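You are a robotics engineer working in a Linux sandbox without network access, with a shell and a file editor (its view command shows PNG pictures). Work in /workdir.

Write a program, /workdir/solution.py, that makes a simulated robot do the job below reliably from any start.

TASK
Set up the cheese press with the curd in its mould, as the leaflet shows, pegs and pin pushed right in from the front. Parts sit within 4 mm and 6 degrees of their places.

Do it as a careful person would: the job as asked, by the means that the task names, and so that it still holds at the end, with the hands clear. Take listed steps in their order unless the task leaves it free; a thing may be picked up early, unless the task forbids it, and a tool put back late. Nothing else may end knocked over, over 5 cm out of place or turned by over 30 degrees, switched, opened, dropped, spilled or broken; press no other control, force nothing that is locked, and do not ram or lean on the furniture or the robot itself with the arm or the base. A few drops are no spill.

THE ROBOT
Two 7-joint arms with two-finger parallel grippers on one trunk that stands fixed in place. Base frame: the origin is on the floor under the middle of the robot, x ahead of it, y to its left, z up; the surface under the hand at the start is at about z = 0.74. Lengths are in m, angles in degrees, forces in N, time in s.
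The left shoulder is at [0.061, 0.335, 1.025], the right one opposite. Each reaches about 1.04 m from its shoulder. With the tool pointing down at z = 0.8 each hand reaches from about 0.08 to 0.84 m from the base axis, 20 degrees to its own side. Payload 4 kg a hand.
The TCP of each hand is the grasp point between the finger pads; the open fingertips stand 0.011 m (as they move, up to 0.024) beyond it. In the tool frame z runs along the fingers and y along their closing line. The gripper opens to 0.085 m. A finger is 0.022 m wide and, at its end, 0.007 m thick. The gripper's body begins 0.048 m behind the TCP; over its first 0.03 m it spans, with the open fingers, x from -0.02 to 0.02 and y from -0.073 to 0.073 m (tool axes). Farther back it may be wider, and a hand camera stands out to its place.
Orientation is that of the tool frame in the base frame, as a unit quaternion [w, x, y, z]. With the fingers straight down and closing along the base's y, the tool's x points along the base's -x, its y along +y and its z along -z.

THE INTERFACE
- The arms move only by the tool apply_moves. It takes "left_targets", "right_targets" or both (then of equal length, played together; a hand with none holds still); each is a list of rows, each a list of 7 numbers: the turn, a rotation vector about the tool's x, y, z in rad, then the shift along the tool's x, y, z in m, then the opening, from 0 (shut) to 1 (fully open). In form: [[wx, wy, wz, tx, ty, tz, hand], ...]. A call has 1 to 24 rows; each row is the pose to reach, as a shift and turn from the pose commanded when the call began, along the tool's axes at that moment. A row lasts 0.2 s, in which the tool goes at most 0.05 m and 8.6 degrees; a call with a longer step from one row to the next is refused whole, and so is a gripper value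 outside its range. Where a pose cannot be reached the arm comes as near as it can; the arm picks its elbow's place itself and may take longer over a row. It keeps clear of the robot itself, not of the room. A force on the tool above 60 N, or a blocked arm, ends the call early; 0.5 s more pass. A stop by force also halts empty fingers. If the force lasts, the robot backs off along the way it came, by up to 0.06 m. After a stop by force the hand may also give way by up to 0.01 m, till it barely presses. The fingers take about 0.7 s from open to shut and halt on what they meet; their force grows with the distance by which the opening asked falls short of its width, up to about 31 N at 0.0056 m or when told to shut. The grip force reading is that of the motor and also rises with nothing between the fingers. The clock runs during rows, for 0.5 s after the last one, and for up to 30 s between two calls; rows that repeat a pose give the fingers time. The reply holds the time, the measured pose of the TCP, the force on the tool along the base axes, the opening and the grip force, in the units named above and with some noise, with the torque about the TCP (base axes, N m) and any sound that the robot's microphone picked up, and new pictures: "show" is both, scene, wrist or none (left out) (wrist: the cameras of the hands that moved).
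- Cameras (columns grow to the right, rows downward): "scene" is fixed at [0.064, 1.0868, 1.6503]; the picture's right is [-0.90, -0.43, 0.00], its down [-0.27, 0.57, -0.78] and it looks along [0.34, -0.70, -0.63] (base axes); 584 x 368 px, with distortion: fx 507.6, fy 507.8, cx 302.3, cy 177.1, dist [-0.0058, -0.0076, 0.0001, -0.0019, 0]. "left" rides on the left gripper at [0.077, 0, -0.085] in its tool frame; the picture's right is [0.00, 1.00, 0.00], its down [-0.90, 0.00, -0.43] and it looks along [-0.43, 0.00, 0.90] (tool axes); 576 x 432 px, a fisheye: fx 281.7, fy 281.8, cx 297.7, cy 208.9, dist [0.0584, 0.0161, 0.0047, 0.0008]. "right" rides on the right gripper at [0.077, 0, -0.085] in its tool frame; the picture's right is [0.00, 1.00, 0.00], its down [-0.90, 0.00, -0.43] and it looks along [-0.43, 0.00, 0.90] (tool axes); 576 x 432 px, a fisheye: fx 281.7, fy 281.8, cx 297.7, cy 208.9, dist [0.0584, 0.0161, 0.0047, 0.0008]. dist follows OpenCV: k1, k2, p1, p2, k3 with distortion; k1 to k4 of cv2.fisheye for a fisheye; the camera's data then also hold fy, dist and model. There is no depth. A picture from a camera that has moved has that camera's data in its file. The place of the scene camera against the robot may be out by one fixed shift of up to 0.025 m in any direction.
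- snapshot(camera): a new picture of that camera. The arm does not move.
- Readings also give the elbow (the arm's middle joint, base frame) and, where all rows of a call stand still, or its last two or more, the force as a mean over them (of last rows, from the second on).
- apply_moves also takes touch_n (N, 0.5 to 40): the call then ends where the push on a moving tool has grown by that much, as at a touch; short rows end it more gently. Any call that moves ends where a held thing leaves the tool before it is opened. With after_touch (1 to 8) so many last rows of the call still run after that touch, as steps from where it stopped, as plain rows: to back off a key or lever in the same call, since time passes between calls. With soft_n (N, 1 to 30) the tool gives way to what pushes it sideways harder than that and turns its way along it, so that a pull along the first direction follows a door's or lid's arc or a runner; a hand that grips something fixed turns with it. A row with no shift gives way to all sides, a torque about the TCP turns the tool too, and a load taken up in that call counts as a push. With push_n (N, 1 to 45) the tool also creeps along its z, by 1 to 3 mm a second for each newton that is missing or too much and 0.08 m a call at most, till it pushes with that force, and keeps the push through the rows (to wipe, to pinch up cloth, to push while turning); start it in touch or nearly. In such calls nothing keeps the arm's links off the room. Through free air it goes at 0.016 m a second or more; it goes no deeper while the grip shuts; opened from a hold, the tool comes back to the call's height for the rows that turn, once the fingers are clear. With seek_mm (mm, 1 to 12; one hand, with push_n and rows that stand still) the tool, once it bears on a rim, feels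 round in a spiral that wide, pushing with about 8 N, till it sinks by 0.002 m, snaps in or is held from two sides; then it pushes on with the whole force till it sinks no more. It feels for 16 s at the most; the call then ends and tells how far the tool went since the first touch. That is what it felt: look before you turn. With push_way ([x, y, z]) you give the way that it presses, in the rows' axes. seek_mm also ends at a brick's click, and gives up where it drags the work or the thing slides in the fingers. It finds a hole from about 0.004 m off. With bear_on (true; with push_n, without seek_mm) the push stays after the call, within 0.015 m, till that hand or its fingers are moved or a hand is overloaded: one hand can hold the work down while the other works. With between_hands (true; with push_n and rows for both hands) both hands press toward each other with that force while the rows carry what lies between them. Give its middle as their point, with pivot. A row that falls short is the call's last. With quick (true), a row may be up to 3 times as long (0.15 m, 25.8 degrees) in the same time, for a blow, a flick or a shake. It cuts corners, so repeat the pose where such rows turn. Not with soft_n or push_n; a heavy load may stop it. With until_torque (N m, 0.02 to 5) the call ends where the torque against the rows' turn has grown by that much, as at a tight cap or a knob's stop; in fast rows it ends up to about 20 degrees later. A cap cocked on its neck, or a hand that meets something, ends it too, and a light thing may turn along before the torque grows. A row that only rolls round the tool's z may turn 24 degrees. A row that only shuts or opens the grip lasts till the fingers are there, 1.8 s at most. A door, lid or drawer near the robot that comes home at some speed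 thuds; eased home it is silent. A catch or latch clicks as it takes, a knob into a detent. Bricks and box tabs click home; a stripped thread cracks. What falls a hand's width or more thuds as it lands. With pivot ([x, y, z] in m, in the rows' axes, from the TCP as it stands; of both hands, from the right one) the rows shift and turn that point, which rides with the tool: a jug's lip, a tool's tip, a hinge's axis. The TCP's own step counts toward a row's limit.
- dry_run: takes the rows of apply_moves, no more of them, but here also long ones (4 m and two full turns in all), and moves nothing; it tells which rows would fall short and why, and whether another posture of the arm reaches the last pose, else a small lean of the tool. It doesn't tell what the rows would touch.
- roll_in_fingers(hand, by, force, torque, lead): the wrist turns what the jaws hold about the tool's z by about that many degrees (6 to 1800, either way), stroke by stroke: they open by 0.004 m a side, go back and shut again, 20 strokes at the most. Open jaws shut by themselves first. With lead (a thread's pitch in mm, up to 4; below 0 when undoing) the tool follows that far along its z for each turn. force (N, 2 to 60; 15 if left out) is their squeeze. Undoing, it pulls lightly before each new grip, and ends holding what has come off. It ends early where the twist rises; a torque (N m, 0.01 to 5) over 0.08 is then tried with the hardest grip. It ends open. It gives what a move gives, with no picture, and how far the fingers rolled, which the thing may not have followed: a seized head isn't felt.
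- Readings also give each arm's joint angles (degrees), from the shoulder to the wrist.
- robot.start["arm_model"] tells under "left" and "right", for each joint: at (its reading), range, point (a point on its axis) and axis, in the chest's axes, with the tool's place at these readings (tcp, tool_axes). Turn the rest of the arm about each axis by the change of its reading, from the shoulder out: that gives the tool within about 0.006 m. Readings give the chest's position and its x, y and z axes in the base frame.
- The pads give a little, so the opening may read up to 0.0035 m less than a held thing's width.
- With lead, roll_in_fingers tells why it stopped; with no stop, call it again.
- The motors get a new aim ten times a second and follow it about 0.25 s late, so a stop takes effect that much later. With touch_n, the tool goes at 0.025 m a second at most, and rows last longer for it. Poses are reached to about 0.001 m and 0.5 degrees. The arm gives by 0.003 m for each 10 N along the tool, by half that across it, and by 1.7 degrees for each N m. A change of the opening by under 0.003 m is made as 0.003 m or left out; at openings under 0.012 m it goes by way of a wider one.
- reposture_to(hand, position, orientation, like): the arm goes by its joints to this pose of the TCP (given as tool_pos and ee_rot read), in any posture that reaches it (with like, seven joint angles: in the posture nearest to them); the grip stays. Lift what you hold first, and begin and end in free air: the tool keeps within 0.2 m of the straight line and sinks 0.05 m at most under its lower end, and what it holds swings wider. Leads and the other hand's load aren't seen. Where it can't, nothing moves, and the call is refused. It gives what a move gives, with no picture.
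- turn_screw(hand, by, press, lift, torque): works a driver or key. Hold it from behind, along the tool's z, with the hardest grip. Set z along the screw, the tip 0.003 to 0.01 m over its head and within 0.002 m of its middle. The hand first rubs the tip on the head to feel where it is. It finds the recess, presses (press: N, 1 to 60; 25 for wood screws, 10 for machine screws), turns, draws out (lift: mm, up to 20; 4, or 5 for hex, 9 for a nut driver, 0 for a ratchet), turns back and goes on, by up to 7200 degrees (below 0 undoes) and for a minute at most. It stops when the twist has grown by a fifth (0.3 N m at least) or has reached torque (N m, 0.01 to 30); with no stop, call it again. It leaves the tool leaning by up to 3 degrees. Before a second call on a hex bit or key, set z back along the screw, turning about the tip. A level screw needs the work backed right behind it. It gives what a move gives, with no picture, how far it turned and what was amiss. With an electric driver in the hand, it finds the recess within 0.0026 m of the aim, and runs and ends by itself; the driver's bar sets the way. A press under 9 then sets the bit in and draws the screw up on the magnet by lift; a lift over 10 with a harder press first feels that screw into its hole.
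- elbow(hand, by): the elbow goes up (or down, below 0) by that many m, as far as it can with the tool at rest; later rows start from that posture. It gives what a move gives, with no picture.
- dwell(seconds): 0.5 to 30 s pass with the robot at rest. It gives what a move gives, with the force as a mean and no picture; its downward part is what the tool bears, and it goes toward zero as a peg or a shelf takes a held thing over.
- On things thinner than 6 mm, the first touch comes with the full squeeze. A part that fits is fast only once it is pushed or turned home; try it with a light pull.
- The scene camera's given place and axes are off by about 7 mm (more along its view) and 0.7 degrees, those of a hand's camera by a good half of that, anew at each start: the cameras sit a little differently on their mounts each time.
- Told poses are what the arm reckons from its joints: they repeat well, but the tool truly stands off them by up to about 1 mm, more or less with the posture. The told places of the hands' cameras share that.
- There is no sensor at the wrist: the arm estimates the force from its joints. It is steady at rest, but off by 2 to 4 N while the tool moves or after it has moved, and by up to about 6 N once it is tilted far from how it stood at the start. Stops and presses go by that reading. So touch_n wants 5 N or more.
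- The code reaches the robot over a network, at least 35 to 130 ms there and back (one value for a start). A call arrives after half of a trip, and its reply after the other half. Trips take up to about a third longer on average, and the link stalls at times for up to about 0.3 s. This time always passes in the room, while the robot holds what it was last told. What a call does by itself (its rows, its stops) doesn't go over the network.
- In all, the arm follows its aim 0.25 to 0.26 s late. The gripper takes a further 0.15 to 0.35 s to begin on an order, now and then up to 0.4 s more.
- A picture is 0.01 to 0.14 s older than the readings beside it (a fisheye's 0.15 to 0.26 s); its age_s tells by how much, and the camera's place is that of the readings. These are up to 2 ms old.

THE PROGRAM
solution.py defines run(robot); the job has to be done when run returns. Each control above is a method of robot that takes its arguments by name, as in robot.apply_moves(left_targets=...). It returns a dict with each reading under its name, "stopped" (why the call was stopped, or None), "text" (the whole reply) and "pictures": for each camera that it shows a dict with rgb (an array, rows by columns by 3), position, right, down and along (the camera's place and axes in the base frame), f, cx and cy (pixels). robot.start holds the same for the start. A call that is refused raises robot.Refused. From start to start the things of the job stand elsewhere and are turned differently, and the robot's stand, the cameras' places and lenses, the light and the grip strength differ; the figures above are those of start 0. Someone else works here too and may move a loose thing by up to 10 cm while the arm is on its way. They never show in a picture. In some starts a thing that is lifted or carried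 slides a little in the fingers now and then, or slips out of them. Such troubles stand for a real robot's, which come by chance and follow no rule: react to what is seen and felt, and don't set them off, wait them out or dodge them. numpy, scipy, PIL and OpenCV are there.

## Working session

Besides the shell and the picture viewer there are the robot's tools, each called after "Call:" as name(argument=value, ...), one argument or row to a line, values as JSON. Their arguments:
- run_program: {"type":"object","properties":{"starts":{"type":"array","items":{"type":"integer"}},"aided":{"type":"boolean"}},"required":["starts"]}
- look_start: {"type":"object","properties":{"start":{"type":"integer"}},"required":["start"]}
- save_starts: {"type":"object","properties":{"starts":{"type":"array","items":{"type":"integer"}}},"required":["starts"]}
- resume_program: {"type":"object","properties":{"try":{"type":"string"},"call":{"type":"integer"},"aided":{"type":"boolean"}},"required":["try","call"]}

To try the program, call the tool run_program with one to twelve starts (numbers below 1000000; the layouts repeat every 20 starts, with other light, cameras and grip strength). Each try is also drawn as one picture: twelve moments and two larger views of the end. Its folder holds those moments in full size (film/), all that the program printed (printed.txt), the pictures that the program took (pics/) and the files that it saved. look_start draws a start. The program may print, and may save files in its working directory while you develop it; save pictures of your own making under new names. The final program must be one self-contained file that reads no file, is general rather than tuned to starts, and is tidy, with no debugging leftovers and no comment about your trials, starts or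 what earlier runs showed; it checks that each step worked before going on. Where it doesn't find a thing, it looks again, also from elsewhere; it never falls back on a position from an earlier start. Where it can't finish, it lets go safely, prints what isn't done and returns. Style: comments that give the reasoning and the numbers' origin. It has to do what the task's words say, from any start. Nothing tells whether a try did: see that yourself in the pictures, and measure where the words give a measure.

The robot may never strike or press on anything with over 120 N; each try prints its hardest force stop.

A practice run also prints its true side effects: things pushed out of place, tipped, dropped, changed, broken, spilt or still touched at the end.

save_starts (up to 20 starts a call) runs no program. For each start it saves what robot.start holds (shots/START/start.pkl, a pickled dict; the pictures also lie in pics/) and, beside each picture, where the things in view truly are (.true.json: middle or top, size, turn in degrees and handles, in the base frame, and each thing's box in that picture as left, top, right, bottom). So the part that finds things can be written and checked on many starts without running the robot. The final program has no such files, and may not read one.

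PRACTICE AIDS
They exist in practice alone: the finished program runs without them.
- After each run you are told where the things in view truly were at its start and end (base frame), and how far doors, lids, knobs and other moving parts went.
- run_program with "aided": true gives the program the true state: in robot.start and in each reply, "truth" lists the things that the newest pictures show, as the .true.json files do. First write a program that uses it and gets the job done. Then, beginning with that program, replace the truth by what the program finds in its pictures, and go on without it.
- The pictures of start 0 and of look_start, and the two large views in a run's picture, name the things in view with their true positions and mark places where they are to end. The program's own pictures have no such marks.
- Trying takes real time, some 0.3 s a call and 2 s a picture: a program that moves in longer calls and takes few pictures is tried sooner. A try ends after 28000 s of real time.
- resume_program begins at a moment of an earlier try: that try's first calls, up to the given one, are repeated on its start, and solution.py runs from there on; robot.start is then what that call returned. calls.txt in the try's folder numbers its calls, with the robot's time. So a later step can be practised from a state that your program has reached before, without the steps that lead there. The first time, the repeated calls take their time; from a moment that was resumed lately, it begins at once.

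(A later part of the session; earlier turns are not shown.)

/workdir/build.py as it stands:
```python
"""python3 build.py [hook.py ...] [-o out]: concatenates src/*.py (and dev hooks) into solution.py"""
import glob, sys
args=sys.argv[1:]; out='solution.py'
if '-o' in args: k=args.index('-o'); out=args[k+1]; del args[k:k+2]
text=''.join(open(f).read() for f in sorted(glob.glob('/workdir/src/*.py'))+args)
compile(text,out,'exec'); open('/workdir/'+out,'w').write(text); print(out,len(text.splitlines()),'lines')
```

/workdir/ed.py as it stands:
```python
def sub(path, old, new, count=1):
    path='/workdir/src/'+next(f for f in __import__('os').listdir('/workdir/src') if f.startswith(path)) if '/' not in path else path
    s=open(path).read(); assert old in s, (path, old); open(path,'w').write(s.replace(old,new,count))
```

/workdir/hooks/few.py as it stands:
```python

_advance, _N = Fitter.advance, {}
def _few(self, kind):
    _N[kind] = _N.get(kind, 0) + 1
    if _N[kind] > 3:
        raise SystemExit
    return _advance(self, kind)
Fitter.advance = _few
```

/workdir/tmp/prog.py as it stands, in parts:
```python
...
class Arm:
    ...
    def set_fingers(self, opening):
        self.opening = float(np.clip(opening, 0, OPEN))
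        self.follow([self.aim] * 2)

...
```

```bash
cd /workdir; sed -n 1,62p runs/042_start1/trace.txt | cut -c1-200 | grep -v "look<" | sed -n 8,50p; grep -h "grip<" runs/041_start1/trace.txt | cut -c1-200 | head -3
```

```text
371 t=668 l _afollow<move<withdraw<take 8 [ 31.8   2.4 -31.8]  pos [ 505.6 -346.7  812.2] F [-0.6, -0.2, -1.2] w 14.0 g 25.0  
374 t=675 l _afollow<travel<bring<put 22 [ 135.  -422.4 -176. ]  pos [ 472.3   86.  1011.1] F [-0.8, -1.4, -0.5] w 14.0 g 24.5  
375 t=676 l _afollow<travel<bring<put 4 [-24.3 -58.6  19.2]  pos [468.  145.  981.4] F [-0.7, 0.3, -1.7] w 14.0 g 24.7  
377 t=679 r _afollow<set_fingers<press_held_down<__enter__ 2 [0. 0. 0.]  pos [ 360.5 -520.8 1120.2] F [-0.7, -2.2, 0.5] w 0.0 g 19.9  
379 t=687 r _afollow<travel<press_held_down<__enter__ 22 [  84.9 -338.1  208.9]  pos [ 445.2 -182.3  910.1] F [-0.4, -0.5, -1.7] w 0.0 g 20.6  
380 t=689 r _afollow<travel<press_held_down<__enter__ 11 [126.4  83.4 102.6]  pos [482.6 -30.1 816.4] F [-0.2, 0.4, -0.6] w 0.0 g 19.8  
382 t=692 r _afollow<move<press_held_down<__enter__ 8 [17.2 -0.  24.6] {'touch_n': 7.0} pos [483.3 -30.5 786.3] F [1.0, -0.2, -1.4] w 0.0 g 20.2  
383 t=694 r _afollow<press_held_down<__enter__<put 8 [0. 0. 0.] {'push_n': 45, 'push_way': [0.5736539776231049, -4.566968631204652e-06, 0.8190977438232466], 'bear_on': True} pos [483.2 -30.6 785.3] F 
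384 t=696 r _afollow<press_held_down<__enter__<put 8 [ 2.8 -2.  -2. ] {'push_n': 45, 'push_way': [0.5736539776231049, -4.566968631204652e-06, 0.8190977438232466], 'bear_on': True} pos [483.  -30.7 785
385 t=698 r _afollow<press_held_down<__enter__<put 8 [ 1.9 -1.5 -1.3] {'push_n': 45, 'push_way': [0.5736539776231049, -4.566968631204652e-06, 0.8190977438232466], 'bear_on': True} pos [482.9 -30.8 785
386 t=699 l _afollow<move<line_up<push_in 1 [9.  0.3 5.9]  pos [478.6 145.4 983.5] F [-1.0, -0.5, -0.4] w 14.0 g 24.6  
388 t=701 l _afollow<move<line_up<push_in 1 [-0.3  0.6  0.6]  pos [478.9 144.4 984.2] F [-0.5, -0.9, -0.1] w 14.0 g 24.1  
389 t=703 l _afollow<move<push_in<_dpush 6 [ 7.6 -0.   7.5] {'touch_n': 7.0} pos [489.5 144.3 983.5] F [-1.9, -2.1, 0.8] w 14.0 g 25.2  
390 t=704 l _afollow<move<push_in<_dpush 1 [-1.  -0.5  1.3]  pos [489.4 144.8 982.6] F [-2.7, -1.7, 2.2] w 14.0 g 25.0  
391 t=706 l _afollow<move<push_in<_dpush 5 [ 7.  -0.   6.9]  pos [493.9 145.2 981. ] F [-14.5, -1.5, 2.2] w 14.0 g 24.9  
392 t=707 l _afollow<move<push_in<_dpush 3 [ 3. -0.  3.]  pos [495.8 145.2 980.4] F [-19.1, -0.8, 2.2] w 14.0 g 24.8  
393 t=708 l _afollow<move<push_in<_dpush 1 [ 1.3 -0.   1.3]  pos [495.8 145.1 979.7] F [-23.0, 0.3, 2.4] w 14.0 g 24.9  
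394 t=708 l _afollow<move<push_in<_dpush 1 [-7.2  0.  -7.1]  pos [495.7 145.5 979.5] F [-2.1, -2.1, -4.1] w 14.0 g 25.0  
396 t=710 l _afollow<move<push_in<_dpush 1 [ 1.1  0.1 -1.4]  pos [495.2 145.5 981.5] F [-3.4, -0.6, -5.3] w 14.0 g 24.7  
397 t=712 l _afollow<move<push_in<_dpush 5 [ 6.7 -0.   6.6]  pos [499.9 145.  981.6] F [-13.5, -0.8, -1.8] w 14.0 g 25.5  
398 t=713 l _afollow<move<push_in<_dpush 3 [ 3.4 -0.   3.3]  pos [503.7 144.6 982.2] F [-15.8, 0.1, -1.7] w 14.0 g 25.1  
399 t=714 l _afollow<move<push_in<_dpush 2 [ 2.7 -0.   2.7]  pos [506.4 144.6 982.2] F [-17.6, 0.3, -1.2] w 14.0 g 24.8  
400 t=715 l _afollow<move<push_in<_dpush 1 [-5.2  0.  -5.1]  pos [506.4 144.8 982.1] F [-3.1, -1.9, -5.3] w 14.0 g 24.7  
402 t=717 l _afollow<move<push_in<_dpush 1 [-0.4 -0.7  0.5]  pos [506.5 145.  982.4] F [-3.3, -2.0, -2.9] w 14.0 g 24.9  
403 t=718 l _afollow<move<push_in<_dpush 5 [ 7.1 -0.   7. ]  pos [510.4 144.9 982.7] F [-14.5, -1.3, 0.8] w 14.0 g 24.9  
404 t=719 l _afollow<move<push_in<_dpush 2 [ 2.7 -0.   2.7]  pos [515.  145.1 982.5] F [-14.6, -1.5, 0.0] w 14.0 g 24.5  
405 t=721 l _afollow<move<push_in<_dpush 3 [ 3.3 -0.   3.3]  pos [518.5 144.9 982.5] F [-16.5, -1.2, 1.1] w 14.0 g 25.1  
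406 t=721 l _afollow<move<push_in<_dpush 1 [-4.6  0.  -4.6]  pos [518.5 145.1 982.3] F [-3.1, -2.8, -3.0] w 14.0 g 24.8  
408 t=723 l _afollow<move<push_in<_dpush 1 [-0.5 -0.6  0.6]  pos [518.5 144.9 982.3] F [-0.1, -3.9, -2.3] w 14.0 g 25.1  
409 t=725 l _afollow<move<push_in<_dpush 5 [ 7. -0.  7.]  pos [522.7 145.2 982.4] F [-13.8, -2.8, 1.8] w 14.0 g 24.6  
410 t=726 l _afollow<move<push_in<_dpush 3 [ 2.9 -0.   2.9]  pos [525.3 145.8 982.2] F [-17.2, -2.6, 1.9] w 14.0 g 24.9  
411 t=727 l _afollow<move<push_in<_dpush 1 [-5.2  0.  -5.2]  pos [525.3 145.8 982.1] F [-2.1, -4.0, -1.8] w 14.0 g 24.7  
413 t=729 l _afollow<set_fingers<put<advance 2 [0. 0. 0.]  pos [525.2 146.9 982.2] F [-0.2, -1.4, 0.2] w 23.2 g 0.2  
414 t=732 l _afollow<move<withdraw<put 10 [-41.5   0.5 -41.4]  pos [466.4 145.1 982.4] F [0.4, -1.5, 0.5] w 23.2 g 0.0  
415 t=734 r _afollow<move<press_held_down<__exit__ 10 [-31.6   0.  -45.1]  pos [477.3 -33.9 817.6] F [1.4, -0.3, -0.8] w 0.0 g 20.2  
417 t=740 r _afollow<travel<park<press_held_down 22 [ -47.7 -333.5 -221.1]  pos [ 396.1 -369.1 1026.5] F [-1.8, -0.4, -2.2] w 0.0 g 20.2  
418 t=742 r _afollow<travel<park<press_held_down 11 [-135.1   68.7  -99.6]  pos [ 359.7 -519.6 1120. ] F [1.0, 0.8, -0.5] w 0.0 g 20.3  
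421 t=749 l _afollow<travel<park<take 15 [  22.3 -378.1 -165.5]  pos [ 358.7  519.5 1120.5] F [-0.7, 0.1, -1.2] w 23.2 g 0.0  
422 t=751 r _afollow<set_fingers<take<_dtake 2 [0. 0. 0.]  pos [ 359.8 -519.5 1120. ] F [2.4, 0.9, -0.2] w 63.9 g 0.1  
424 t=754 r _afollow<travel<hover<take 14 [ 192.9 -111.   311.1]  pos [ 553.2 -409.2  809.2] F [-1.1, -1.7, 0.3] w 63.9 g 0.0  
426 t=756 r _afollow<move<take<_dtake 1 [-0.2 -0.3  0.6]  pos [ 553.  -408.1  808.4] F [-0.6, -0.9, 0.2] w 63.9 g 0.0  
427 t=759 r _afollow<move<take<_dtake 12 [ 0.  0. 45.] {'touch_n': 7.0} pos [ 552.9 -408.3  762.9] F [0.2, -0.8, 0.6] w 63.9 g 0.0  
429 t=761 r _afollow<move<take<_dtake 1 [-0.4  0.7 -0.3]  pos [ 553.5 -409.6  764.5] F [-0.6, -0.8, -1.2] w 63.9 g 0.0  
370 t=664 l _afollow<set_fingers<grip<take 2 [0. 0. 0.]  pos [ 505.9 -346.2  767. ] F [-0.8, -1.2, -1.1] w 14.0 g 19.8  
492 t=895 r _afollow<set_fingers<grip<take 2 [0. 0. 0.]  pos [ 552.  -408.3  763.6] F [-0.5, -2.1, -0.3] w 47.6 g 24.7  
515 t=934 r _afollow<set_fingers<grip<take 2 [0. 0. 0.]  pos [ 698.3 -215.6  765.4] F [-0.1, -2.4, 0.7] w 34.0 g 19.7  
```

```bash
cd /workdir; export OMP_NUM_THREADS=1 OPENBLAS_NUM_THREADS=1 PYTHONPATH=$PYTHONPATH:/workdir:/workdir/tmp; python3 - <<'EOF'
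from ed import sub
sub('h', '''            arm.set_fingers(0 if body.kind.binds else grasp.width - 8)    # 5.6 mm short gives the full force
''', '''            # 8 mm short gives about 20 N. What has to be pushed in needs the quarter more that shutting gives.
            arm.set_fingers(0 if body.kind.binds else grasp.width - 8)
''')
EOF
sed -i 's/> 3:/> 5:/' hooks/few.py; python3 build.py hooks/log.py hooks/few.py
```

```text
solution.py 2009 lines
```

Call:
run_program(
  starts=[22,23,27,29],
)

```text
start 22: the program ran to its end; ended at 575 s after 298 calls; force stops 0; side effects: none; picture: runs/043_start22/film.png
truly, at the start (base frame, m): cheese press frame middle [0.551, -0.073, 0.858], turned -91.0 degrees; whey cup middle [0.363, 0.037, 0.755], turned 2.0 degrees; drip pan middle [0.441, 0.299, 0.748], turned -92.0 degrees; cheese mould middle [0.702, 0.383, 0.765], turned -135.0 degrees; mould liner middle [0.768, 0.042, 0.769], turned 14.0 degrees; curd round middle [0.623, 0.22, 0.757], turned -108.0 degrees; mould follower middle [0.648, -0.302, 0.757], turned 62.0 degrees; guide bar middle [0.442, -0.422, 0.748], turned -99.0 degrees; locking peg middle [0.558, -0.327, 0.747], turned -127.0 degrees; locking peg middle [0.646, -0.385, 0.747], turned -123.0 degrees; plunger middle [0.56, -0.435, 0.781], turned -71.0 degrees; press lever middle [0.361, -0.177, 0.772], turned -86.0 degrees; pivot pin middle [0.53, -0.492, 0.747], turned -112.0 degrees; large press weight middle [0.633, -0.571, 0.748], turned -149.0 degrees; small press weight middle [0.36, -0.413, 0.747], turned 44.0 degrees; curd saucer middle [0.52, 0.155, 0.744], turned -90.0 degrees
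truly, at the end (base frame, m): cheese press frame middle [0.551, -0.073, 0.858], turned -91.0 degrees; whey cup middle [0.492, -0.018, 0.775], turned 1.0 degrees; drip pan middle [0.57, -0.018, 0.802], turned -90.0 degrees; cheese mould middle [0.585, -0.018, 0.823], turned -91.0 degrees; mould liner middle [0.585, -0.018, 0.831], turned 100.0 degrees; mould follower middle [0.585, -0.018, 0.857], turned 92.0 degrees; guide bar middle [0.585, -0.018, 0.908], turned -91.0 degrees; locking peg middle [0.577, 0.057, 0.92], turned -91.0 degrees; locking peg middle [0.453, -0.355, 0.747], turned -103.0 degrees; plunger middle [0.56, -0.435, 0.781], turned -71.0 degrees; press lever middle [0.361, -0.177, 0.772], turned -86.0 degrees; pivot pin middle [0.53, -0.492, 0.747], turned -112.0 degrees; large press weight middle [0.633, -0.571, 0.748], turned -149.0 degrees; small press weight middle [0.36, -0.413, 0.747], turned 44.0 degrees; curd saucer middle [0.52, 0.155, 0.744], turned -90.0 degrees; leaflet middle [0.838, -0.295, 0.873], turned -90.0 degrees

[whey cup c30 L8] r0 in:0.3 seen(-0.2 0.3 0.1 0 0.2 0)0.69/0.64 
[drip pan c54 L15] l1 in:0.4 seen(-0.2 0.1 0.3 -0.2 -0.3 0)0.67/0.38 
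[mould c79 L22] l0 in:0.3 seen(-0.4 -0.1 0 -0.4 0.1 0)0.76/0.14 
[liner c102 L29] l2 in:2.6 seen(0.2 -0.3 -0.2 0 -0.5 0)0.79/0.89 
[curd c126 L36] l0 in:46.5 seen(0 0 0 0 0 0)0.43/0.01 
[follower c152 L43] r0 in:-0.4 seen(0.2 0.1 -0.4 0.1 -0.2 0)0.77/0.95 
[guide bar c177 L50] r1 in:0.2 seen-NOT(-0.5 0.4 -0.2 -0.1 0.3 0)0.80/0.00 seen(-0.5 0.6 -0.1 0.2 0.1 0.1)0.76/0.72 
[left peg c207 L59] l2 hold[ 90.6 -40.9]1deg F[-1.2 -1.6 45.3] push:-0.4 frame(0.1 0.3 0 0 0 -0.1) seen(-0.9 -0.1 0.6 0 0.1 0)0.66/0.69 
[right peg c254 L67] r1 Trying again: the right arm was stopped on its way: stopped in row 14 (right hand): the held thing left the tool; the commanded pose is now the measured one.
L70hold(0 0 0 0 0 0)0.00 Trying again: the right peg has slipped out of the fingers.
seen-NOT(-14.0 0 0 0 0 0)0.00/0.00 r2 Trying again: the right peg is no longer where it was.
seen-NOT(-14.0 0 0 0 0 0)0.00/0.00 seen-NOT(-3.4 -0.6 -0.3 0 0 0.1)0.17/0.06 
[end call 298 640s]

start 23: the program ran to its end; ended at 897 s after 495 calls; force stops 0; side effects: none; picture: runs/043_start23/film.png
truly, at the start (base frame, m): 
truly, at the end (base frame, m): cheese press frame middle [0.595, 0.096, 0.858], turned -92.0 degrees; whey cup middle [0.539, 0.153, 0.775], turned 129.0 degrees; drip pan middle [0.616, 0.151, 0.802], turned -92.0 degrees; cheese mould middle [0.631, 0.152, 0.823], turned -17.0 degrees; mould liner middle [0.631, 0.153, 0.831], turned -114.0 degrees; curd round middle [0.629, 0.155, 0.823], turned -45.0 degrees; mould follower middle [0.631, 0.151, 0.857], turned 155.0 degrees; guide bar middle [0.63, 0.15, 0.908], turned -92.0 degrees; locking peg middle [0.623, 0.225, 0.92], turned -92.0 degrees; locking peg middle [0.619, 0.075, 0.92], turned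 -92.0 degrees; plunger middle [0.63, 0.15, 0.91], turned 97.0 degrees; press lever middle [0.628, 0.084, 0.981], turned -92.0 degrees; pivot pin middle [0.628, 0.225, 0.963], turned -92.0 degrees; large press weight middle [0.623, -0.046, 0.977], turned -7.0 degrees; small press weight middle [0.622, -0.047, 0.992], turned -23.0 degrees; curd saucer middle [0.52, 0.355, 0.744], turned -90.0 degrees

[whey cup c30 L8] l1 in:-0.3 seen(-0.7 -0.1 -0.4 0.3 0 0)0.53/0.62 
[drip pan c53 L15] l1 in:0.1 seen(-0.1 0.6 0.3 -0.4 -0.2 -0.3)0.65/0.39 
[mould c77 L22] l0 in:0.2 seen(0 -0.7 0 -0.4 0.4 0)0.77/0.21 
[liner c100 L29] l0 in:4.1 seen(-0.5 -0.1 -0.3 -0.1 0.3 0)0.76/0.86 
[curd c124 L36] l2 in:46.9 seen(0 0 0 0 0 0)0.34/0.05 
[follower c150 L43] r3 in:-0.6 seen(-0.4 0.8 0.3 -0.1 0 0)0.74/0.92 
[guide bar c175 L50] l0 in:0.1 seen-NOT(0.1 0.3 0 -0.1 0.2 0)0.79/0.00 seen(0.1 0.2 0.1 -0.2 0.2 0)0.78/0.71 
[left peg c208 L59] l2 hold[ 89.4 -39.9]1deg F[-1.5 -3.2 45. ] push:0.3 frame(0.1 0.5 -0.2 0 0 0) seen(-2.7 -0.1 0.7 0 0 0)0.68/0.49 seen(-1.1 0 0.2 0 -0.2 0.2)0.76/0.38 
[right peg c260 L69] l2 L71SLID(0.1 0 -1.3 0 -0.1 0)0.68 hold[144.  -40.7]21deg F[-1.2 -3.1 44.9] push:-0.2 frame(-0.3 0.4 -0.2 0 0 0) seen(-0.1 -0.5 0 0 0 0)0.68/0.62 
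[plunger c305 L77] l0 in:-0.2 seen(0.1 -0.3 -0.1 0.1 0 0)0.72/0.68 r11 in:-0.6 seen(0 0 -0.2 0 -0.2 0)0.65/0.88 
[lever c353 L90] l4 L94SLID(-0.1 -0.2 -1.0 0.4 0.2 0.1)0.73 in:0.9 seen(0.3 0 0.2 -0.1 0 0.5)0.78/0.41 
[pivot pin c379 L97] l2 hold[ 52.4 -45.1]22deg F[-0.9 -3.3 45.4] push:-0.2 frame(-0.1 0.3 -0.3 0 0 0) seen(0.6 -0.1 -0.1 0 -5.5 -1.2)0.62/0.59 seen(-0.2 0.6 -0.9 0 0 -0.1)0.73/0.71 
[large weight c440 L108] r2 in:0.6 seen(0.4 -0.1 0.4 0.2 0 0)0.72/0.54 
[small weight c465 L115] r2 in:1.4 seen(-0.4 0 0.7 -1.0 5.7 0)0.61/0.89 seen(0.7 0.4 0.4 -0.2 0.2 0)0.64/0.92 The press is set up.

[end call 495 1061s]

start 27: the program ran to its end; ended at 1023 s after 542 calls; force stops 0; side effects: none; picture: runs/043_start27/film.png
truly, at the start (base frame, m): cheese press frame middle [0.437, 0.044, 0.858], turned -87.0 degrees; whey cup middle [0.696, 0.422, 0.755], turned -78.0 degrees; drip pan middle [0.345, 0.349, 0.748], turned 11.0 degrees; cheese mould middle [0.363, 0.495, 0.765], turned -51.0 degrees; mould liner middle [0.618, 0.122, 0.769], turned -53.0 degrees; curd round middle [0.484, 0.357, 0.761], turned -77.0 degrees; mould follower middle [0.598, -0.175, 0.757], turned 49.0 degrees; guide bar middle [0.52, -0.456, 0.748], turned 8.0 degrees; locking peg middle [0.423, -0.185, 0.747], turned -90.0 degrees; locking peg middle [0.458, -0.229, 0.747], turned -106.0 degrees; plunger middle [0.462, -0.307, 0.781], turned -64.0 degrees; press lever middle [0.258, -0.03, 0.772], turned 90.0 degrees; pivot pin middle [0.496, -0.173, 0.747], turned -117.0 degrees; large press weight middle [0.315, -0.282, 0.748], turned 34.0 degrees; small press weight middle [0.358, -0.188, 0.747], turned 148.0 degrees; curd saucer middle [0.484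, 0.357, 0.744], turned -77.0 degrees
truly, at the end (base frame, m): cheese press frame middle [0.437, 0.044, 0.858], turned -87.0 degrees; whey cup middle [0.376, 0.095, 0.775], turned -150.0 degrees; drip pan middle [0.452, 0.1, 0.802], turned -87.0 degrees; cheese mould middle [0.466, 0.102, 0.823], turned -95.0 degrees; mould liner middle [0.466, 0.103, 0.831], turned -53.0 degrees; mould follower middle [0.467, 0.102, 0.857], turned 82.0 degrees; guide bar middle [0.468, 0.1, 0.908], turned 93.0 degrees; locking peg middle [0.463, 0.025, 0.92], turned -87.0 degrees; locking peg middle [0.455, 0.175, 0.92], turned -87.0 degrees; plunger middle [0.467, 0.1, 0.91], turned 62.0 degrees; press lever middle [0.47, 0.035, 0.981], turned -87.0 degrees; pivot pin middle [0.457, 0.175, 0.963], turned -87.0 degrees; large press weight middle [0.475, -0.095, 0.977], turned 39.0 degrees; small press weight middle [0.475, -0.096, 0.992], turned 151.0 degrees; curd saucer middle [0.484, 0.357, 0.744], turned -77.0 degrees

[whey cup c30 L8] l0 in:0.0 seen(-0.6 0.5 0 -0.2 0 0)0.69/0.55 
[drip pan c53 L15] l1 in:-0.1 seen(0 0.2 0.7 0.3 -0.4 -0.1)0.59/0.35 
[mould c76 L22] l0 in:-0.3 seen(0 0.5 -0.5 0.4 0.2 0)0.73/0.17 
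[liner c99 L29] l0 in:4.1 seen(0.6 0.3 0 -0.1 0.4 0)0.65/0.83 
[curd c122 L36] l0 in:47.4 seen(0 0 0 0 0 0)0.23/0.05 
[follower c146 L43] r0 in:-0.4 seen(-0.4 -0.5 -0.5 -0.2 0.1 0)0.75/0.96 
[guide bar c172 L50] r0 in:0.2 seen-NOT(-0.1 0.2 -0.1 0 0 0.4)0.78/0.00 seen(0 0.2 -0.1 -0.3 0 0.4)0.76/0.83 
[left peg c206 L59] l1 hold[ 90.1 -40.4]1deg F[-1.2 -3.  45.2] push:-1.3 frame(-0.1 -0.1 -0.1 0 0 0.1) seen(0.4 -0.2 0.1 0 0 -0.1)0.69/0.49 
[right peg c251 L67] l2 hold[142.4 -36. ]20deg F[-2.  -0.5 46.8] push:-1.0 frame(0.1 0 0 0 0 0) seen(0 0.1 0.3 0 0.2 0)0.65/0.63 
[plunger c300 L76] l3 in:-1.0 seen(-0.3 -2.0 -2.4 1.0 0 -0.1)0.63/0.77 r9 L87hold(0.2 -0.2 0.3 -0.1 -0.2 -0.1)0.43 in:-0.8 seen(0 -0.1 -0.2 0.1 0 0)0.61/0.90 
[lever c348 L89] l0 in:0.9 seen(-0.4 -0.1 -0.1 0.1 0.3 0)0.76/0.50 
[pivot pin c373 L96] r11 in:0.1 seen(0.2 0.2 -0.1 0 0 -0.7)0.51/0.41 l2 hold[ 44.9 -54.9]37deg F[ 1.  -3.4 46.1] push:-3.5 frame(0.1 0.3 0.2 0 0 0) seen(-11.9 0.2 -0.4 0 0 0)0.61/0.43 seen(-12.7 0.1 -0.4 0 0.1 -0.5)0.72/0.56 seen(0.4 -0.2 0.4 0 0.2 -0.3)0.60/0.70 
[large weight c474 L117] l2 L123SLID(0.4 0 -3.5 0.1 -0.1 0)0.41 in:3.2 seen(-0.3 -0.1 5.7 1.3 3.3 0)0.70/0.42 seen(-0.7 -0.2 1.1 -0.2 0.1 0)0.76/0.40 
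[small weight c507 L127] l2 in:0.8 seen(-1.3 -0.1 1.0 0.1 5.7 0)0.73/0.90 seen(-0.2 -0.2 1.4 0 0.4 0)0.63/0.89 The press is set up.

[end call 542 1285s]

start 29: the program ran to its end; ended at 1010 s after 540 calls; force stops 0; side effects: none; picture: runs/043_start29/film.png
truly, at the start (base frame, m): 
truly, at the end (base frame, m): cheese press frame middle [0.509, 0.069, 0.858], turned 1.0 degrees; whey cup middle [0.455, 0.009, 0.775], turned 55.0 degrees; drip pan middle [0.454, 0.087, 0.802], turned 1.0 degrees; cheese mould middle [0.454, 0.101, 0.823], turned -47.0 degrees; mould liner middle [0.454, 0.1, 0.831], turned 34.0 degrees; mould follower middle [0.454, 0.1, 0.857], turned 178.0 degrees; guide bar middle [0.454, 0.102, 0.908], turned -179.0 degrees; locking peg middle [0.529, 0.094, 0.92], turned 1.0 degrees; locking peg middle [0.379, 0.091, 0.92], turned 1.0 degrees; plunger middle [0.453, 0.101, 0.91], turned -117.0 degrees; press lever middle [0.519, 0.101, 0.981], turned 0.0 degrees; pivot pin middle [0.379, 0.095, 0.963], turned 0.0 degrees; large press weight middle [0.649, 0.102, 0.977], turned -173.0 degrees; small press weight middle [0.65, 0.102, 0.992], turned 70.0 degrees; curd saucer middle [0.47, 0.305, 0.744], turned -90.0 degrees

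[whey cup c30 L8] l2 in:-0.3 seen(-0.3 -0.2 -0.3 -0.1 -0.2 0)0.69/0.80 
[drip pan c53 L15] l1 in:-0.4 seen(0.2 -0.4 -0.3 -0.3 0 0.4)0.66/0.27 
[mould c77 L22] l0 in:0.6 seen(-0.4 -0.2 0.1 -0.3 0.2 0)0.71/0.09 
[liner c100 L29] l1 in:3.9 seen(0.2 -0.1 -0.1 -0.1 0.2 0)0.74/0.83 
[curd c125 L36] l0 L38hold(-0.4 0 -0.4 0 0 0)0.45 in:47.1 seen(0 0 0 0 0 0)0.19/0.06 
[follower c148 L43] l0 in:-0.6 seen(-0.3 0 -0.4 0.2 -0.3 0)0.72/0.97 
[guide bar c170 L50] l2 in:0.1 seen-NOT(-0.6 0 0.2 0 0 0)0.78/0.00 seen(-0.7 0.1 0.3 0.1 0.1 0.1)0.65/0.87 
[left peg c200 L59] l1 L63hold(-0.2 0.1 -0.1 0.1 0.1 0.3)0.40 hold[ 51.7 -52.6]36deg F[-4.  -1.  45.8] push:12.5 frame(-0.3 0 0.2 0 0 0) seen(-13.0 -0.1 0.2 0 -0.1 -0.1)0.57/0.49 seen(-12.7 -0.2 -0.4 0 0.1 0)0.65/0.43 seen(-0.4 -0.2 -0.3 0 -0.1 0)0.61/0.63 
[right peg c275 L74] l1 L77hold(-0.1 0 0 0 0 -0.1)0.39 L78hold(0 -0.1 0 -0.1 0 -0.4)0.39 hold[-140.6  -54.1]37deg F[-3.1 -1.4 44.5] push:-1.0 frame(0.1 0 0.2 0 0 0.1) seen(0.6 0 -0.1 0 -0.1 -0.1)0.63/0.35 
[plunger c321 L82] l0 in:0.0 seen(0 2.9 -0.5 -3.4 0 0.3)0.66/0.67 l10 in:-1.0 seen(0 0.2 -0.7 0.2 0.1 0)0.62/0.68 
[lever c366 L95] l0 in:0.4 seen(0.3 -0.2 -0.1 0 0 -0.1)0.69/0.57 
[pivot pin c390 L102] l1 L104SLID(0 0 -1.4 0 0.1 0.1)0.58 hold[ 51.2 -52.9]36deg F[-2.7 -3.  45.7] push:13.7 frame(0.2 0.1 0.5 0 0 0) seen(-14.7 0.6 -0.4 0 0.2 0.2)0.71/0.57 seen(-13.8 0.3 -1.1 0 -0.2 -0.7)0.64/0.65 seen(-0.4 -0.1 1.9 0 3.3 0.7)0.53/0.65 
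[large weight c484 L120] r3 in:1.9 seen(-0.1 0.5 1.0 -0.1 0 0)0.76/0.51 
[small weight c508 L127] r3 in:2.4 seen(-0.8 0.6 5.1 1.7 4.9 0)0.75/0.92 seen(-0.1 0.2 0.9 -0.2 -0.3 0)0.68/0.96 The press is set up.

[end call 540 1322s]
```

```bash
cd /workdir; export OMP_NUM_THREADS=1 OPENBLAS_NUM_THREADS=1 PYTHONPATH=$PYTHONPATH:/workdir:/workdir/tmp; ls runs | tail -5; python3 lg.py 043_start22 | tail -16; awk '$1>=254' runs/043_start22/trace.txt | cut -c1-220 | head -50
```

```text
042_start1
043_start22
043_start23
043_start27
043_start29

survey: 0r@7:look_round 1r@10:look_round 2r@13:look_round 3r@16:look_round 4l@21:look_round 5l@24:look_round 6l@27:look_round 7l@30:look_round 
whey cup: 8r@36:hover 9r@39:take 10r@43:take 11r@46:sight 12r@48:sight 13r@51:sight 14r@54:confirm 
drip pan: 15l@60:hover 16l@63:take 17l@67:take 18l@71:sight 19l@73:sight 20l@76:sight 21l@79:confirm 
mould: 22l@83:hover 23l@86:take 24l@90:take 25l@94:sight 26l@96:sight 27l@99:sight 28l@102:confirm 
liner: 29l@106:hover 30l@109:take 31l@113:take 32l@117:sight 33l@119:sight 34l@123:sight 35l@126:confirm 
curd: 36l@130:hover 37l@133:take 38l@140:take 39l@144:sight 40l@146:sight 41l@149:sight 42l@152:confirm 
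follower: 43r@158:hover 44r@161:take 45r@165:take 46r@169:sight 47r@171:sight 48r@174:sight 49r@177:confirm 
guide bar: 50r@181:hover 51r@184:take 52r@188:take 53r@191:sight 54r@193:sight 55r@197:sight 56r@200:confirm 57r@204:look_at 58r@207:look_at 
left peg: 59l@214:hover 60l@217:take 61l@221:take 62l@225:sight 63l@235:sight 64l@243:push_in 65l@248:push_in 66l@254:confirm 
right peg: 67r@262:hover 68r@265:take 69r@269:take 70r@272:set_down 71r@277:look_at 72r@281:look_at 73r@285:hover 74r@289:look_at 75r@292:look_at 76r@295:look_at 77r@298:look_at 
254 t=473 l _afollow<look<_look<confirm 3 [0. 0. 0.] {'show': 'wrist'} pos [497.2  58.1 940.7] F [1.8, 1.0, 2.0] w 22.8 g 0.0  
256 t=483 l _afollow<travel<park<take 22 [  23.9  316.5 -158. ]  pos [ 401.8  376.3 1064.3] F [0.7, -1.1, 0.3] w 22.8 g 0.0  
257 t=486 l _afollow<travel<park<take 11 [-137.2  -52.4  -62.4]  pos [ 358.8  519.7 1119.1] F [1.0, 0.4, 0.8] w 22.8 g 0.0  
258 t=487 r _afollow<set_fingers<take<_dtake 2 [0. 0. 0.]  pos [ 360.  -520.2 1119.8] F [0.4, -1.6, -0.2] w 29.9 g 0.1  
260 t=493 r _afollow<travel<hover<take 22 [ 238.8 -137.1  279.3]  pos [ 599.6 -383.3  839.9] F [1.4, -1.6, -0.5] w 29.9 g 0.1  
261 t=494 r _afollow<travel<hover<take 4 [ 0.  25.1 30.1]  pos [ 622.7 -369.   812.8] F [1.0, -0.9, -0.5] w 29.9 g 0.1  
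262 t=495 r _afollow<look<_look<look 3 [0. 0. 0.] {'show': 'wrist'} pos [ 622.6 -369.1  812.8] F [1.1, -1.0, -0.4] w 29.9 g 0.1  
263 t=496 r _afollow<move<take<_dtake 1 [-0.9 -0.   0.1]  pos [ 623.7 -369.5  812.9] F [0.3, -0.6, 0.7] w 29.9 g 0.0  
264 t=499 r _afollow<move<take<_dtake 12 [11.6 -0.  43.5] {'touch_n': 7.0} pos [ 623.6 -370.   767.7] F [0.6, -1.0, -0.4] w 29.9 g 0.0  
265 t=500 r _afollow<look<_look<take 3 [0. 0. 0.] {'show': 'wrist'} pos [ 623.6 -370.2  768.1] F [0.6, -1.0, -0.3] w 29.9 g 0.0  
266 t=501 r _afollow<move<take<_dtake 1 [ 0.4  0.3 -0.2]  pos [ 623.5 -370.2  768. ] F [0.5, -0.9, -0.3] w 29.9 g 0.1  
267 t=502 r _afollow<set_fingers<grip<take 2 [0. 0. 0.]  pos [ 623.5 -370.2  768. ] F [0.9, -0.4, 0.2] w 13.9 g 31.8  
268 t=504 r _afollow<move<withdraw<take 8 [-11.6  -0.  -43.3]  pos [ 623.3 -369.5  812.7] F [0.9, 0.1, 0.6] w 13.9 g 32.0  
269 t=506 r _afollow<look<_look<take 3 [0. 0. 0.] {'show': 'wrist'} pos [ 623.2 -369.5  812.7] F [1.0, 0.1, 0.8] w 13.9 g 31.4  
271 t=509 r _afollow<travel<bring<put 20 [ 209.9  166.7 -189.6]  pos [ 548.7 -198.5  962.2] F [0.7, -2.3, 0.1] w 0.0 g 25.8 stopped in row 14 (right hand): the held thing left the tool; the commanded pose is now the meas
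272 t=510 r _afollow<look<_look<set_down 3 [0. 0. 0.] {'show': 'wrist'} pos [ 548.6 -198.4  962.1] F [0.7, -2.2, -0.1] w 0.0 g 26.0  
274 t=516 r _afollow<travel<look_at<<lambda> 22 [-6.3  9.8 38.9]  pos [ 567.1 -192.   926.9] F [-1.2, -1.5, -0.7] w 0.0 g 25.8  
275 t=520 r _afollow<travel<look_at<<lambda> 22 [15.6 -0.3 39.7]  pos [ 585.3 -186.4  888.6] F [1.4, -1.0, -0.2] w 0.0 g 25.7  
276 t=521 r _afollow<travel<look_at<<lambda> 1 [0. 0. 0.]  pos [ 585.3 -186.3  888.5] F [1.3, -1.0, -0.2] w 0.0 g 26.1  
277 t=522 r _afollow<look<_look<look_at 3 [0. 0. 0.] {'show': 'wrist'} pos [ 585.3 -186.3  888.5] F [1.4, -1.0, -0.2] w 0.0 g 25.9  
279 t=528 r _afollow<travel<look_at<<lambda> 22 [37.3 10.1  0.2]  pos [ 558.1 -214.   888.6] F [1.1, -1.3, -0.3] w 0.0 g 26.2  
280 t=529 r _afollow<travel<look_at<<lambda> 3 [-1.8  0.7  0. ]  pos [ 556.3 -215.4  888.8] F [0.9, -1.0, 0.2] w 0.0 g 25.5  
281 t=530 r _afollow<look<_look<look_at 3 [0. 0. 0.] {'show': 'wrist'} pos [ 556.3 -215.4  888.6] F [0.9, -1.1, 0.2] w 0.0 g 25.4  
282 t=539 r _afollow<set_fingers<take<_dtake 2 [0. 0. 0.]  pos [ 556.3 -215.4  888.6] F [0.9, -1.0, 0.3] w 29.9 g 0.0  
284 t=543 r _afollow<travel<hover<take 18 [-274.4  445.6   72.5]  pos [ 540.3 -739.3  815.7] F [1.6, -0.4, -1.1] w 29.9 g 0.0  
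285 t=544 r _afollow<look<_look<look 3 [0. 0. 0.] {'show': 'wrist'} pos [ 540.1 -738.6  815. ] F [1.8, -0.3, -1.0] w 29.9 g 0.1  
287 t=550 r _afollow<travel<look_at<<lambda> 22 [-30.9  -5.7 -47.3]  pos [ 533.8 -739.4  871.2] F [1.4, -0.1, 0.2] w 29.9 g 0.1  
288 t=552 r _afollow<travel<look_at<<lambda> 8 [  0.4   3.4 -16.7]  pos [ 531.5 -739.8  888.7] F [0.8, -2.5, 1.0] w 29.9 g 0.0  
289 t=554 r _afollow<look<_look<look_at 3 [0. 0. 0.] {'show': 'wrist'} pos [ 531.5 -739.8  888.8] F [0.8, -2.5, 1.0] w 29.9 g 0.0  
291 t=557 r _afollow<travel<look_at<<lambda> 16 [21.5 20.6  0.5]  pos [ 511.1 -761.1  888.1] F [2.3, -1.9, 1.2] w 29.9 g 0.2  
292 t=558 r _afollow<look<_look<look_at 3 [0. 0. 0.] {'show': 'wrist'} pos [ 511.  -761.1  888.1] F [2.3, -1.9, 1.1] w 29.9 g 0.1  
294 t=568 r _afollow<travel<look_at<<lambda> 22 [  35.5 -658.2 -179. ]  pos [ 548.3 -103.  1066.9] F [1.4, -1.6, 0.9] w 29.9 g 0.0  
295 t=569 r _afollow<look<_look<look_at 3 [0. 0. 0.] {'show': 'wrist'} pos [ 548.3 -102.9 1066.8] F [1.4, -1.7, 1.0] w 29.9 g 0.0  
297 t=573 r _afollow<travel<look_at<<lambda> 17 [ 20.3 -21.   -1.3]  pos [ 556.   -74.8 1068.4] F [0.6, 0.1, 0.4] w 29.9 g 0.0  
298 t=575 r _afollow<look<_look<look_at 3 [0. 0. 0.] {'show': 'wrist'} pos [ 556.   -74.8 1068.5] F [0.5, 0.1, 0.3] w 29.9 g 0.1  
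```

View /workdir/runs/043_start23/film.png

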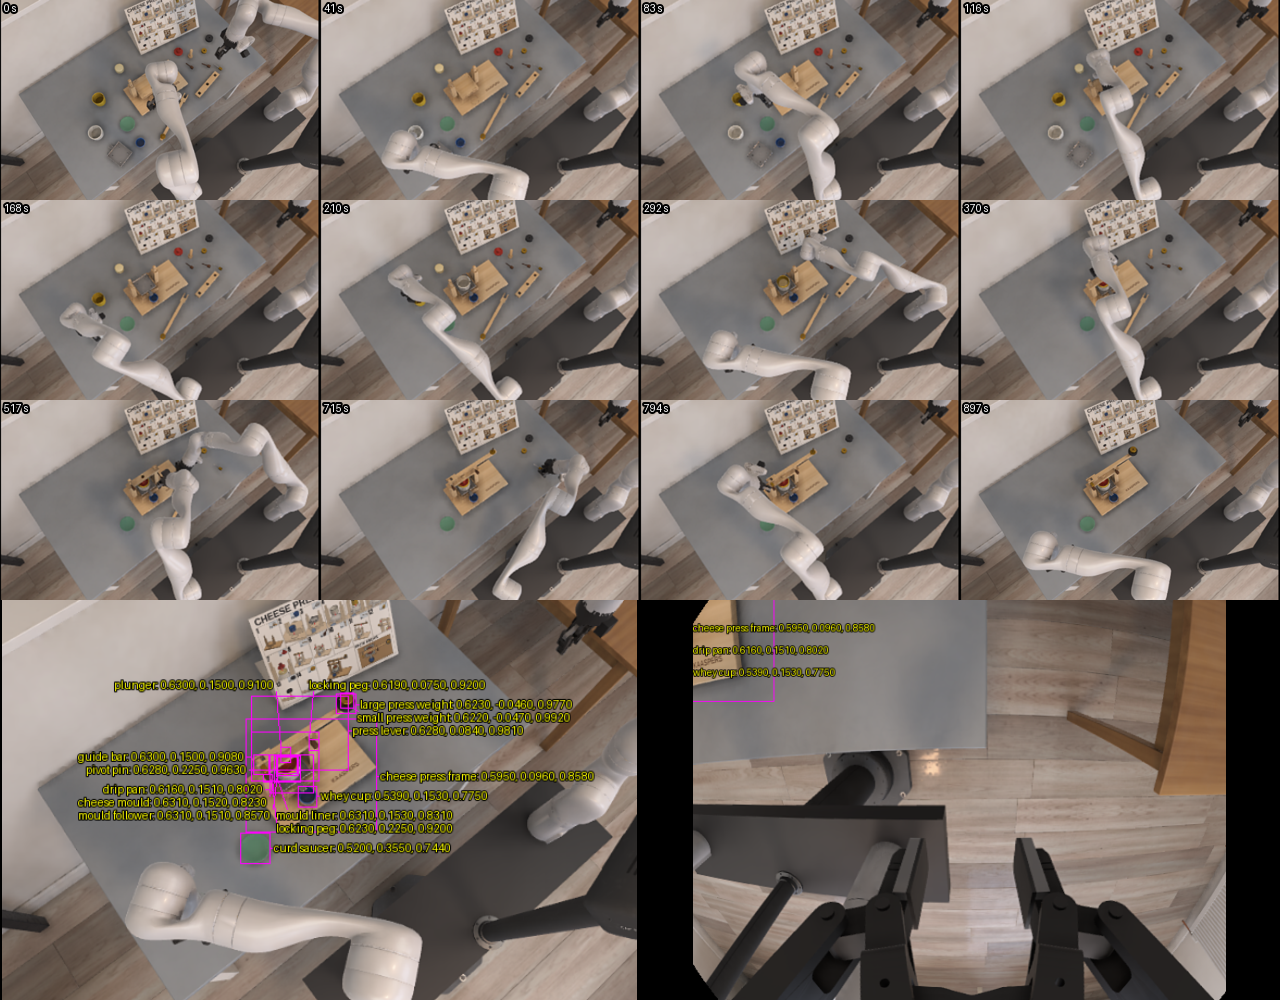

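```bash
cd /workdir; export OMP_NUM_THREADS=1 OPENBLAS_NUM_THREADS=1 PYTHONPATH=$PYTHONPATH:/workdir:/workdir/tmp; cat src/d_find.py; cat lg.py; python3 lg.py 043_start22 70 71 72 73
```

```text
# ---------------------------------------------------------------- finding things on the table

TABLE_AREA = np.array([(0.14, -0.78), (1.0, 0.78)])    # corners (x, y) of the area that is searched
SURE = 0.4             # edge support: a true match has 0.5 to 0.9, a chance one stays under 0.35


def guesses(views, kind, rest, others, area, count):
    """Likely poses of a part that lies on the table in a given way.

    The pictures' likeness to its colour is mapped onto level planes, and the part's slices
    at these heights are matched against the maps at every turn."""
    skin = carry(rest, kind.shape.skin)
    middle = np.r_[(skin[:, :2].min(axis=0) + skin[:, :2].max(axis=0)) / 2, 0]
    skin = skin - middle
    cell = np.clip(np.ptp(skin[:, :2], axis=0).min() / 8, 2 * MM, 5 * MM)
    xs, ys = np.meshgrid(*[np.arange(low, high, cell) for low, high in area.T], indexing="ij")
    masks = [cv2.resize(view.open_rays(others).astype(np.float32).reshape(-1, view.rgb.shape[1] // COARSE),
                        view.rgb.shape[1::-1]) for view in views]
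    images = [np.dstack([view.likeness(kind.colour) * mask, mask]) for view, mask in zip(views, masks)]
    levels = (skin[:, 2] + MM) // (36 * MM)
    slices = [skin[levels == level] for level in np.unique(levels)]
    maps = []
    for points in slices:
        plane = np.dstack([xs, ys, np.full(xs.shape, TABLE_Z + points[:, 2].mean())])
        total = sum(cv2.remap(image, view.project(np.float32(carry(view.pose_of(None), plane))), None,
                              cv2.INTER_LINEAR) for view, image in zip(views, images))
        maps.append(total[..., 0] / (total[..., 1] + 0.2))

    half = int(length(skin[:, :2]).max() / cell) + 6
    bins = (np.arange(-half, half + 2) - 0.5) * cell
    peaks = []
    for yaw in [0] if kind.stands(rest) else range(*kind.yaws, 5 if half > 25 else 10):
        score = 0
        for k, (points, likeness) in enumerate(zip(slices, maps)):
            kernel = np.histogram2d(*carry(turn("z", yaw), points)[:, :2].T, bins)[0].astype(np.float32) / len(skin)
            if k == 0:                                 # round its foot, the colour has to end
                solid = cv2.dilate((kernel > 0).astype(np.float32), np.ones((3, 3)))
                ring = cv2.dilate(solid, np.ones((7, 7))) - solid
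                kernel -= 0.7 * kernel.sum() * ring / ring.sum()
            score = score + cv2.filter2D(likeness, -1, kernel, borderType=cv2.BORDER_CONSTANT)
        tops = np.flatnonzero((score == cv2.dilate(score, np.ones((7, 7)))) & (score > 0.04))
        peaks += [(score.flat[i], xs.flat[i], ys.flat[i], yaw) for i in tops[np.argsort(-score.flat[tops])[:count]]]
    kept = []
    for score, x, y, yaw in sorted(peaks, reverse=True):
        if all(np.hypot(x - a, y - b) > 5 * cell or abs((yaw - c + 180) % 360 - 180) > 25 for _, a, b, c in kept):
            kept.append((score, x, y, yaw))
            if len(kept) == count:
                break
    return [shift(x, y, TABLE_Z) @ turn("z", yaw) @ shift(*-middle) @ rest
            for score, x, y, yaw in kept if score > 0.4 * kept[0][0]]


def paint(views, body, others, colour=None):
    """The share of a body's visible surface that has its own colour, or the one given."""
    skin, values = body.shape.skin[::len(body.shape.skin) // 200 + 1], [np.zeros(3)]
    for view in views:
        points = carry(view.pose_of(body), skin)
        u, v = view.project(points[view.unhidden(points, [body, *others])]).round().astype(int).T
        values.append(view.likeness(colour or body.kind.colour, (v, u)))
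    return np.concatenate(values).mean()


def clashes(body, others):
    """Whether a good part of a body lies inside another one, as when one peg is found twice."""
    skin = carry(body.world, body.shape.skin)
    return any((b.shape.distances(carry(inv(b.world), skin), 2 * MM) < MM).mean() > 0.4 for b in others)


def on_table(body, slide, turning, lift=0.0):
    """The spread of a thing that rests on the table (mm, degrees, mm)."""
    turning = 0 if body.kind.stands(body.world) else turning
    return spread_in(np.eye(4), body.world, spread(slide, slide, lift, 0, 0, turning))


def seeing(views, body, others):
    """The nearest few pictures that show a fair part of a body."""
    views = [v for v in views if v.shown(body, others) > 0.3]
    return sorted(views, key=lambda v: length(carry(v.pose_of(body), body.shape.middle)))[:5]


def find(views, kind, others, area=TABLE_AREA, rests=None):
    """The part as a body lying on the table, or None if nothing in the pictures matches it well."""
    best, best_score, size = None, 0, kind.shape.radius / MM
    for rest in rests or kind.rests[:1]:
        for T in guesses(views, kind, rest, others, area, 3 if kind.round else 6):
            body = Body(kind.shape, T, None, kind)
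            seen = seeing(views, body, others)
            lock_on(seen, body, on_table(body, 7 + size / 12, min(25, 1200 / size)), others)
            lift = 3 if kind is CURD else 0.5          # the curd may lie on the saucer
            fit([(v, body) for v in seen], {body: on_table(body, 3, 3, lift)}, others, (4, 3, 2, 2))
            edges, colour = support(seen, body, others), paint(seen, body, others)
            if edges > SURE and colour > 0.25 and edges * colour ** 0.3 > best_score and not clashes(body, others):
                best, best_score = body, edges * colour ** 0.3
    return best
"""python3 lg.py RUN [idx ...] [-s scale] [-b] : list looks or draw overlays (after state; -b before) to tmp/a.png"""
from off import *
from prog import *
ALL={k.name:k for k in [FRAME,SAUCER,LEAFLET]+STEPS}
def folder(r): return sorted(glob.glob(f'/workdir/runs/{r}*'))[0] if not str(r).startswith('/') else r
def load_log(r):
    D=pickle.load(open(folder(r)+'/log.pkl','rb'))
    for p in list(D['start']['pictures'].values())+[e['pic'] for e in D['log']]: p['rgb']=cv2.imdecode(p['rgb'],1)
    return D
def restore(f,s):
    f.things={ALL[n]:Body(ALL[n].shape,T.copy(),None,ALL[n]) for n,(T,p) in s['things'].items()}
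    hands={a.side:a.hand for a in f.arms}
    for n,(T,p) in s['things'].items(): f.things[ALL[n]].parent=hands.get(p) or (f.things[ALL[p]] if p else None)
    for a in f.arms:
        d=s['arms'][a.side]; a.mount.T,a.hand.T,a.aim,a.opening,a.width=d['mount'],d['hand'],d['aim'],d['opening'],d['width']
        a.hold=d.get('hold')
        a.held=d['held'] and f.things[ALL[d['held']]]
        if d['held']=='curd': a.held.shape=curd_shape(a.width)
        if d['grasp']: a.grasp=Grasp.__new__(Grasp); a.grasp.__dict__.update(d['grasp'])
def fitter(D): return Fitter(types.SimpleNamespace(start=D['start']))
def view_of(f,e):
    a=f.arms[e['side']=='right']; keep=a.hand.T,a.width; a.read(e['reply']); v=View(e['pic'],a); a.hand.T,a.width=keep; return v
def at_look(D,i,when='before'):
    f=fitter(D); e=D['log'][i]; restore(f,e[when]); return f,f.arms[e['side']=='right'],view_of(f,e)
if __name__=='__main__':
    args=sys.argv[1:]; scale=1; when='after'; crop=None; raw=False
    if '-s' in args: k=args.index('-s'); scale=float(args[k+1]); del args[k:k+2]
    if '-c' in args: k=args.index('-c'); crop=list(map(int,args[k+1].split(','))); del args[k:k+2]
    if '-b' in args: args.remove('-b'); when='before'
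    if '-r' in args: args.remove('-r'); raw=True
    D=load_log(args[0])
    if len(args)==1:
        last=None
        for i,e in enumerate(D['log']):
            if e['step']!=last: print(f"\n{e['step']}:",end=' '); last=e['step']
            print(f"{i}{e['side'][0]}@{e['call']}:{e['who'].split('<')[0]}",end=' ')
        print()
    else:
        ims=[]
        for i in map(int,args[1:]):
            f,a,v=at_look(D,i,when); bs=f.bodies()
            im=overlay(v,[] if raw else bs,bs,scale,[(0,0,255) if b is a.held else (0,255,0) for b in bs])
            if crop: im=im[int(crop[1]*scale):int(crop[3]*scale),int(crop[0]*scale):int(crop[2]*scale)].copy()
            cv2.putText(im,f"{i} {D['log'][i]['who'].split('<')[0]}",(4,14),0,0.5,(255,255,0),1); ims.append(im)
        grid(ims,max(1,min(len(ims),int(1800/ims[0].shape[1]))),'/workdir/tmp/a.png')
def residuals(v,bodies,others,scale=2,gain=6,reach=3):
    im=(np.clip(cv2.resize(v.rgb[:,:,::-1],None,fx=scale,fy=scale,interpolation=cv2.INTER_CUBIC)/255.,0,1)**0.7*255).astype(np.uint8)
    for b in bodies:
        _,uv,n=v.edges_of(b,others)
        if not len(uv): continue
        off,con=v.search(uv,n,reach)
        for p,d,o,c in zip(uv,n,off,con):
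            q=(p+0.5)*scale-0.5; col=(0,255,0) if c>6 else (0,200,255) if c>3 else (255,0,0)
            cv2.circle(im,tuple(np.round(q).astype(int)),1,col,-1)
            if c>3: cv2.line(im,tuple(np.round(q).astype(int)),tuple(np.round(q+d*o*scale*gain).astype(int)),(0,0,255),1)
    return im
```

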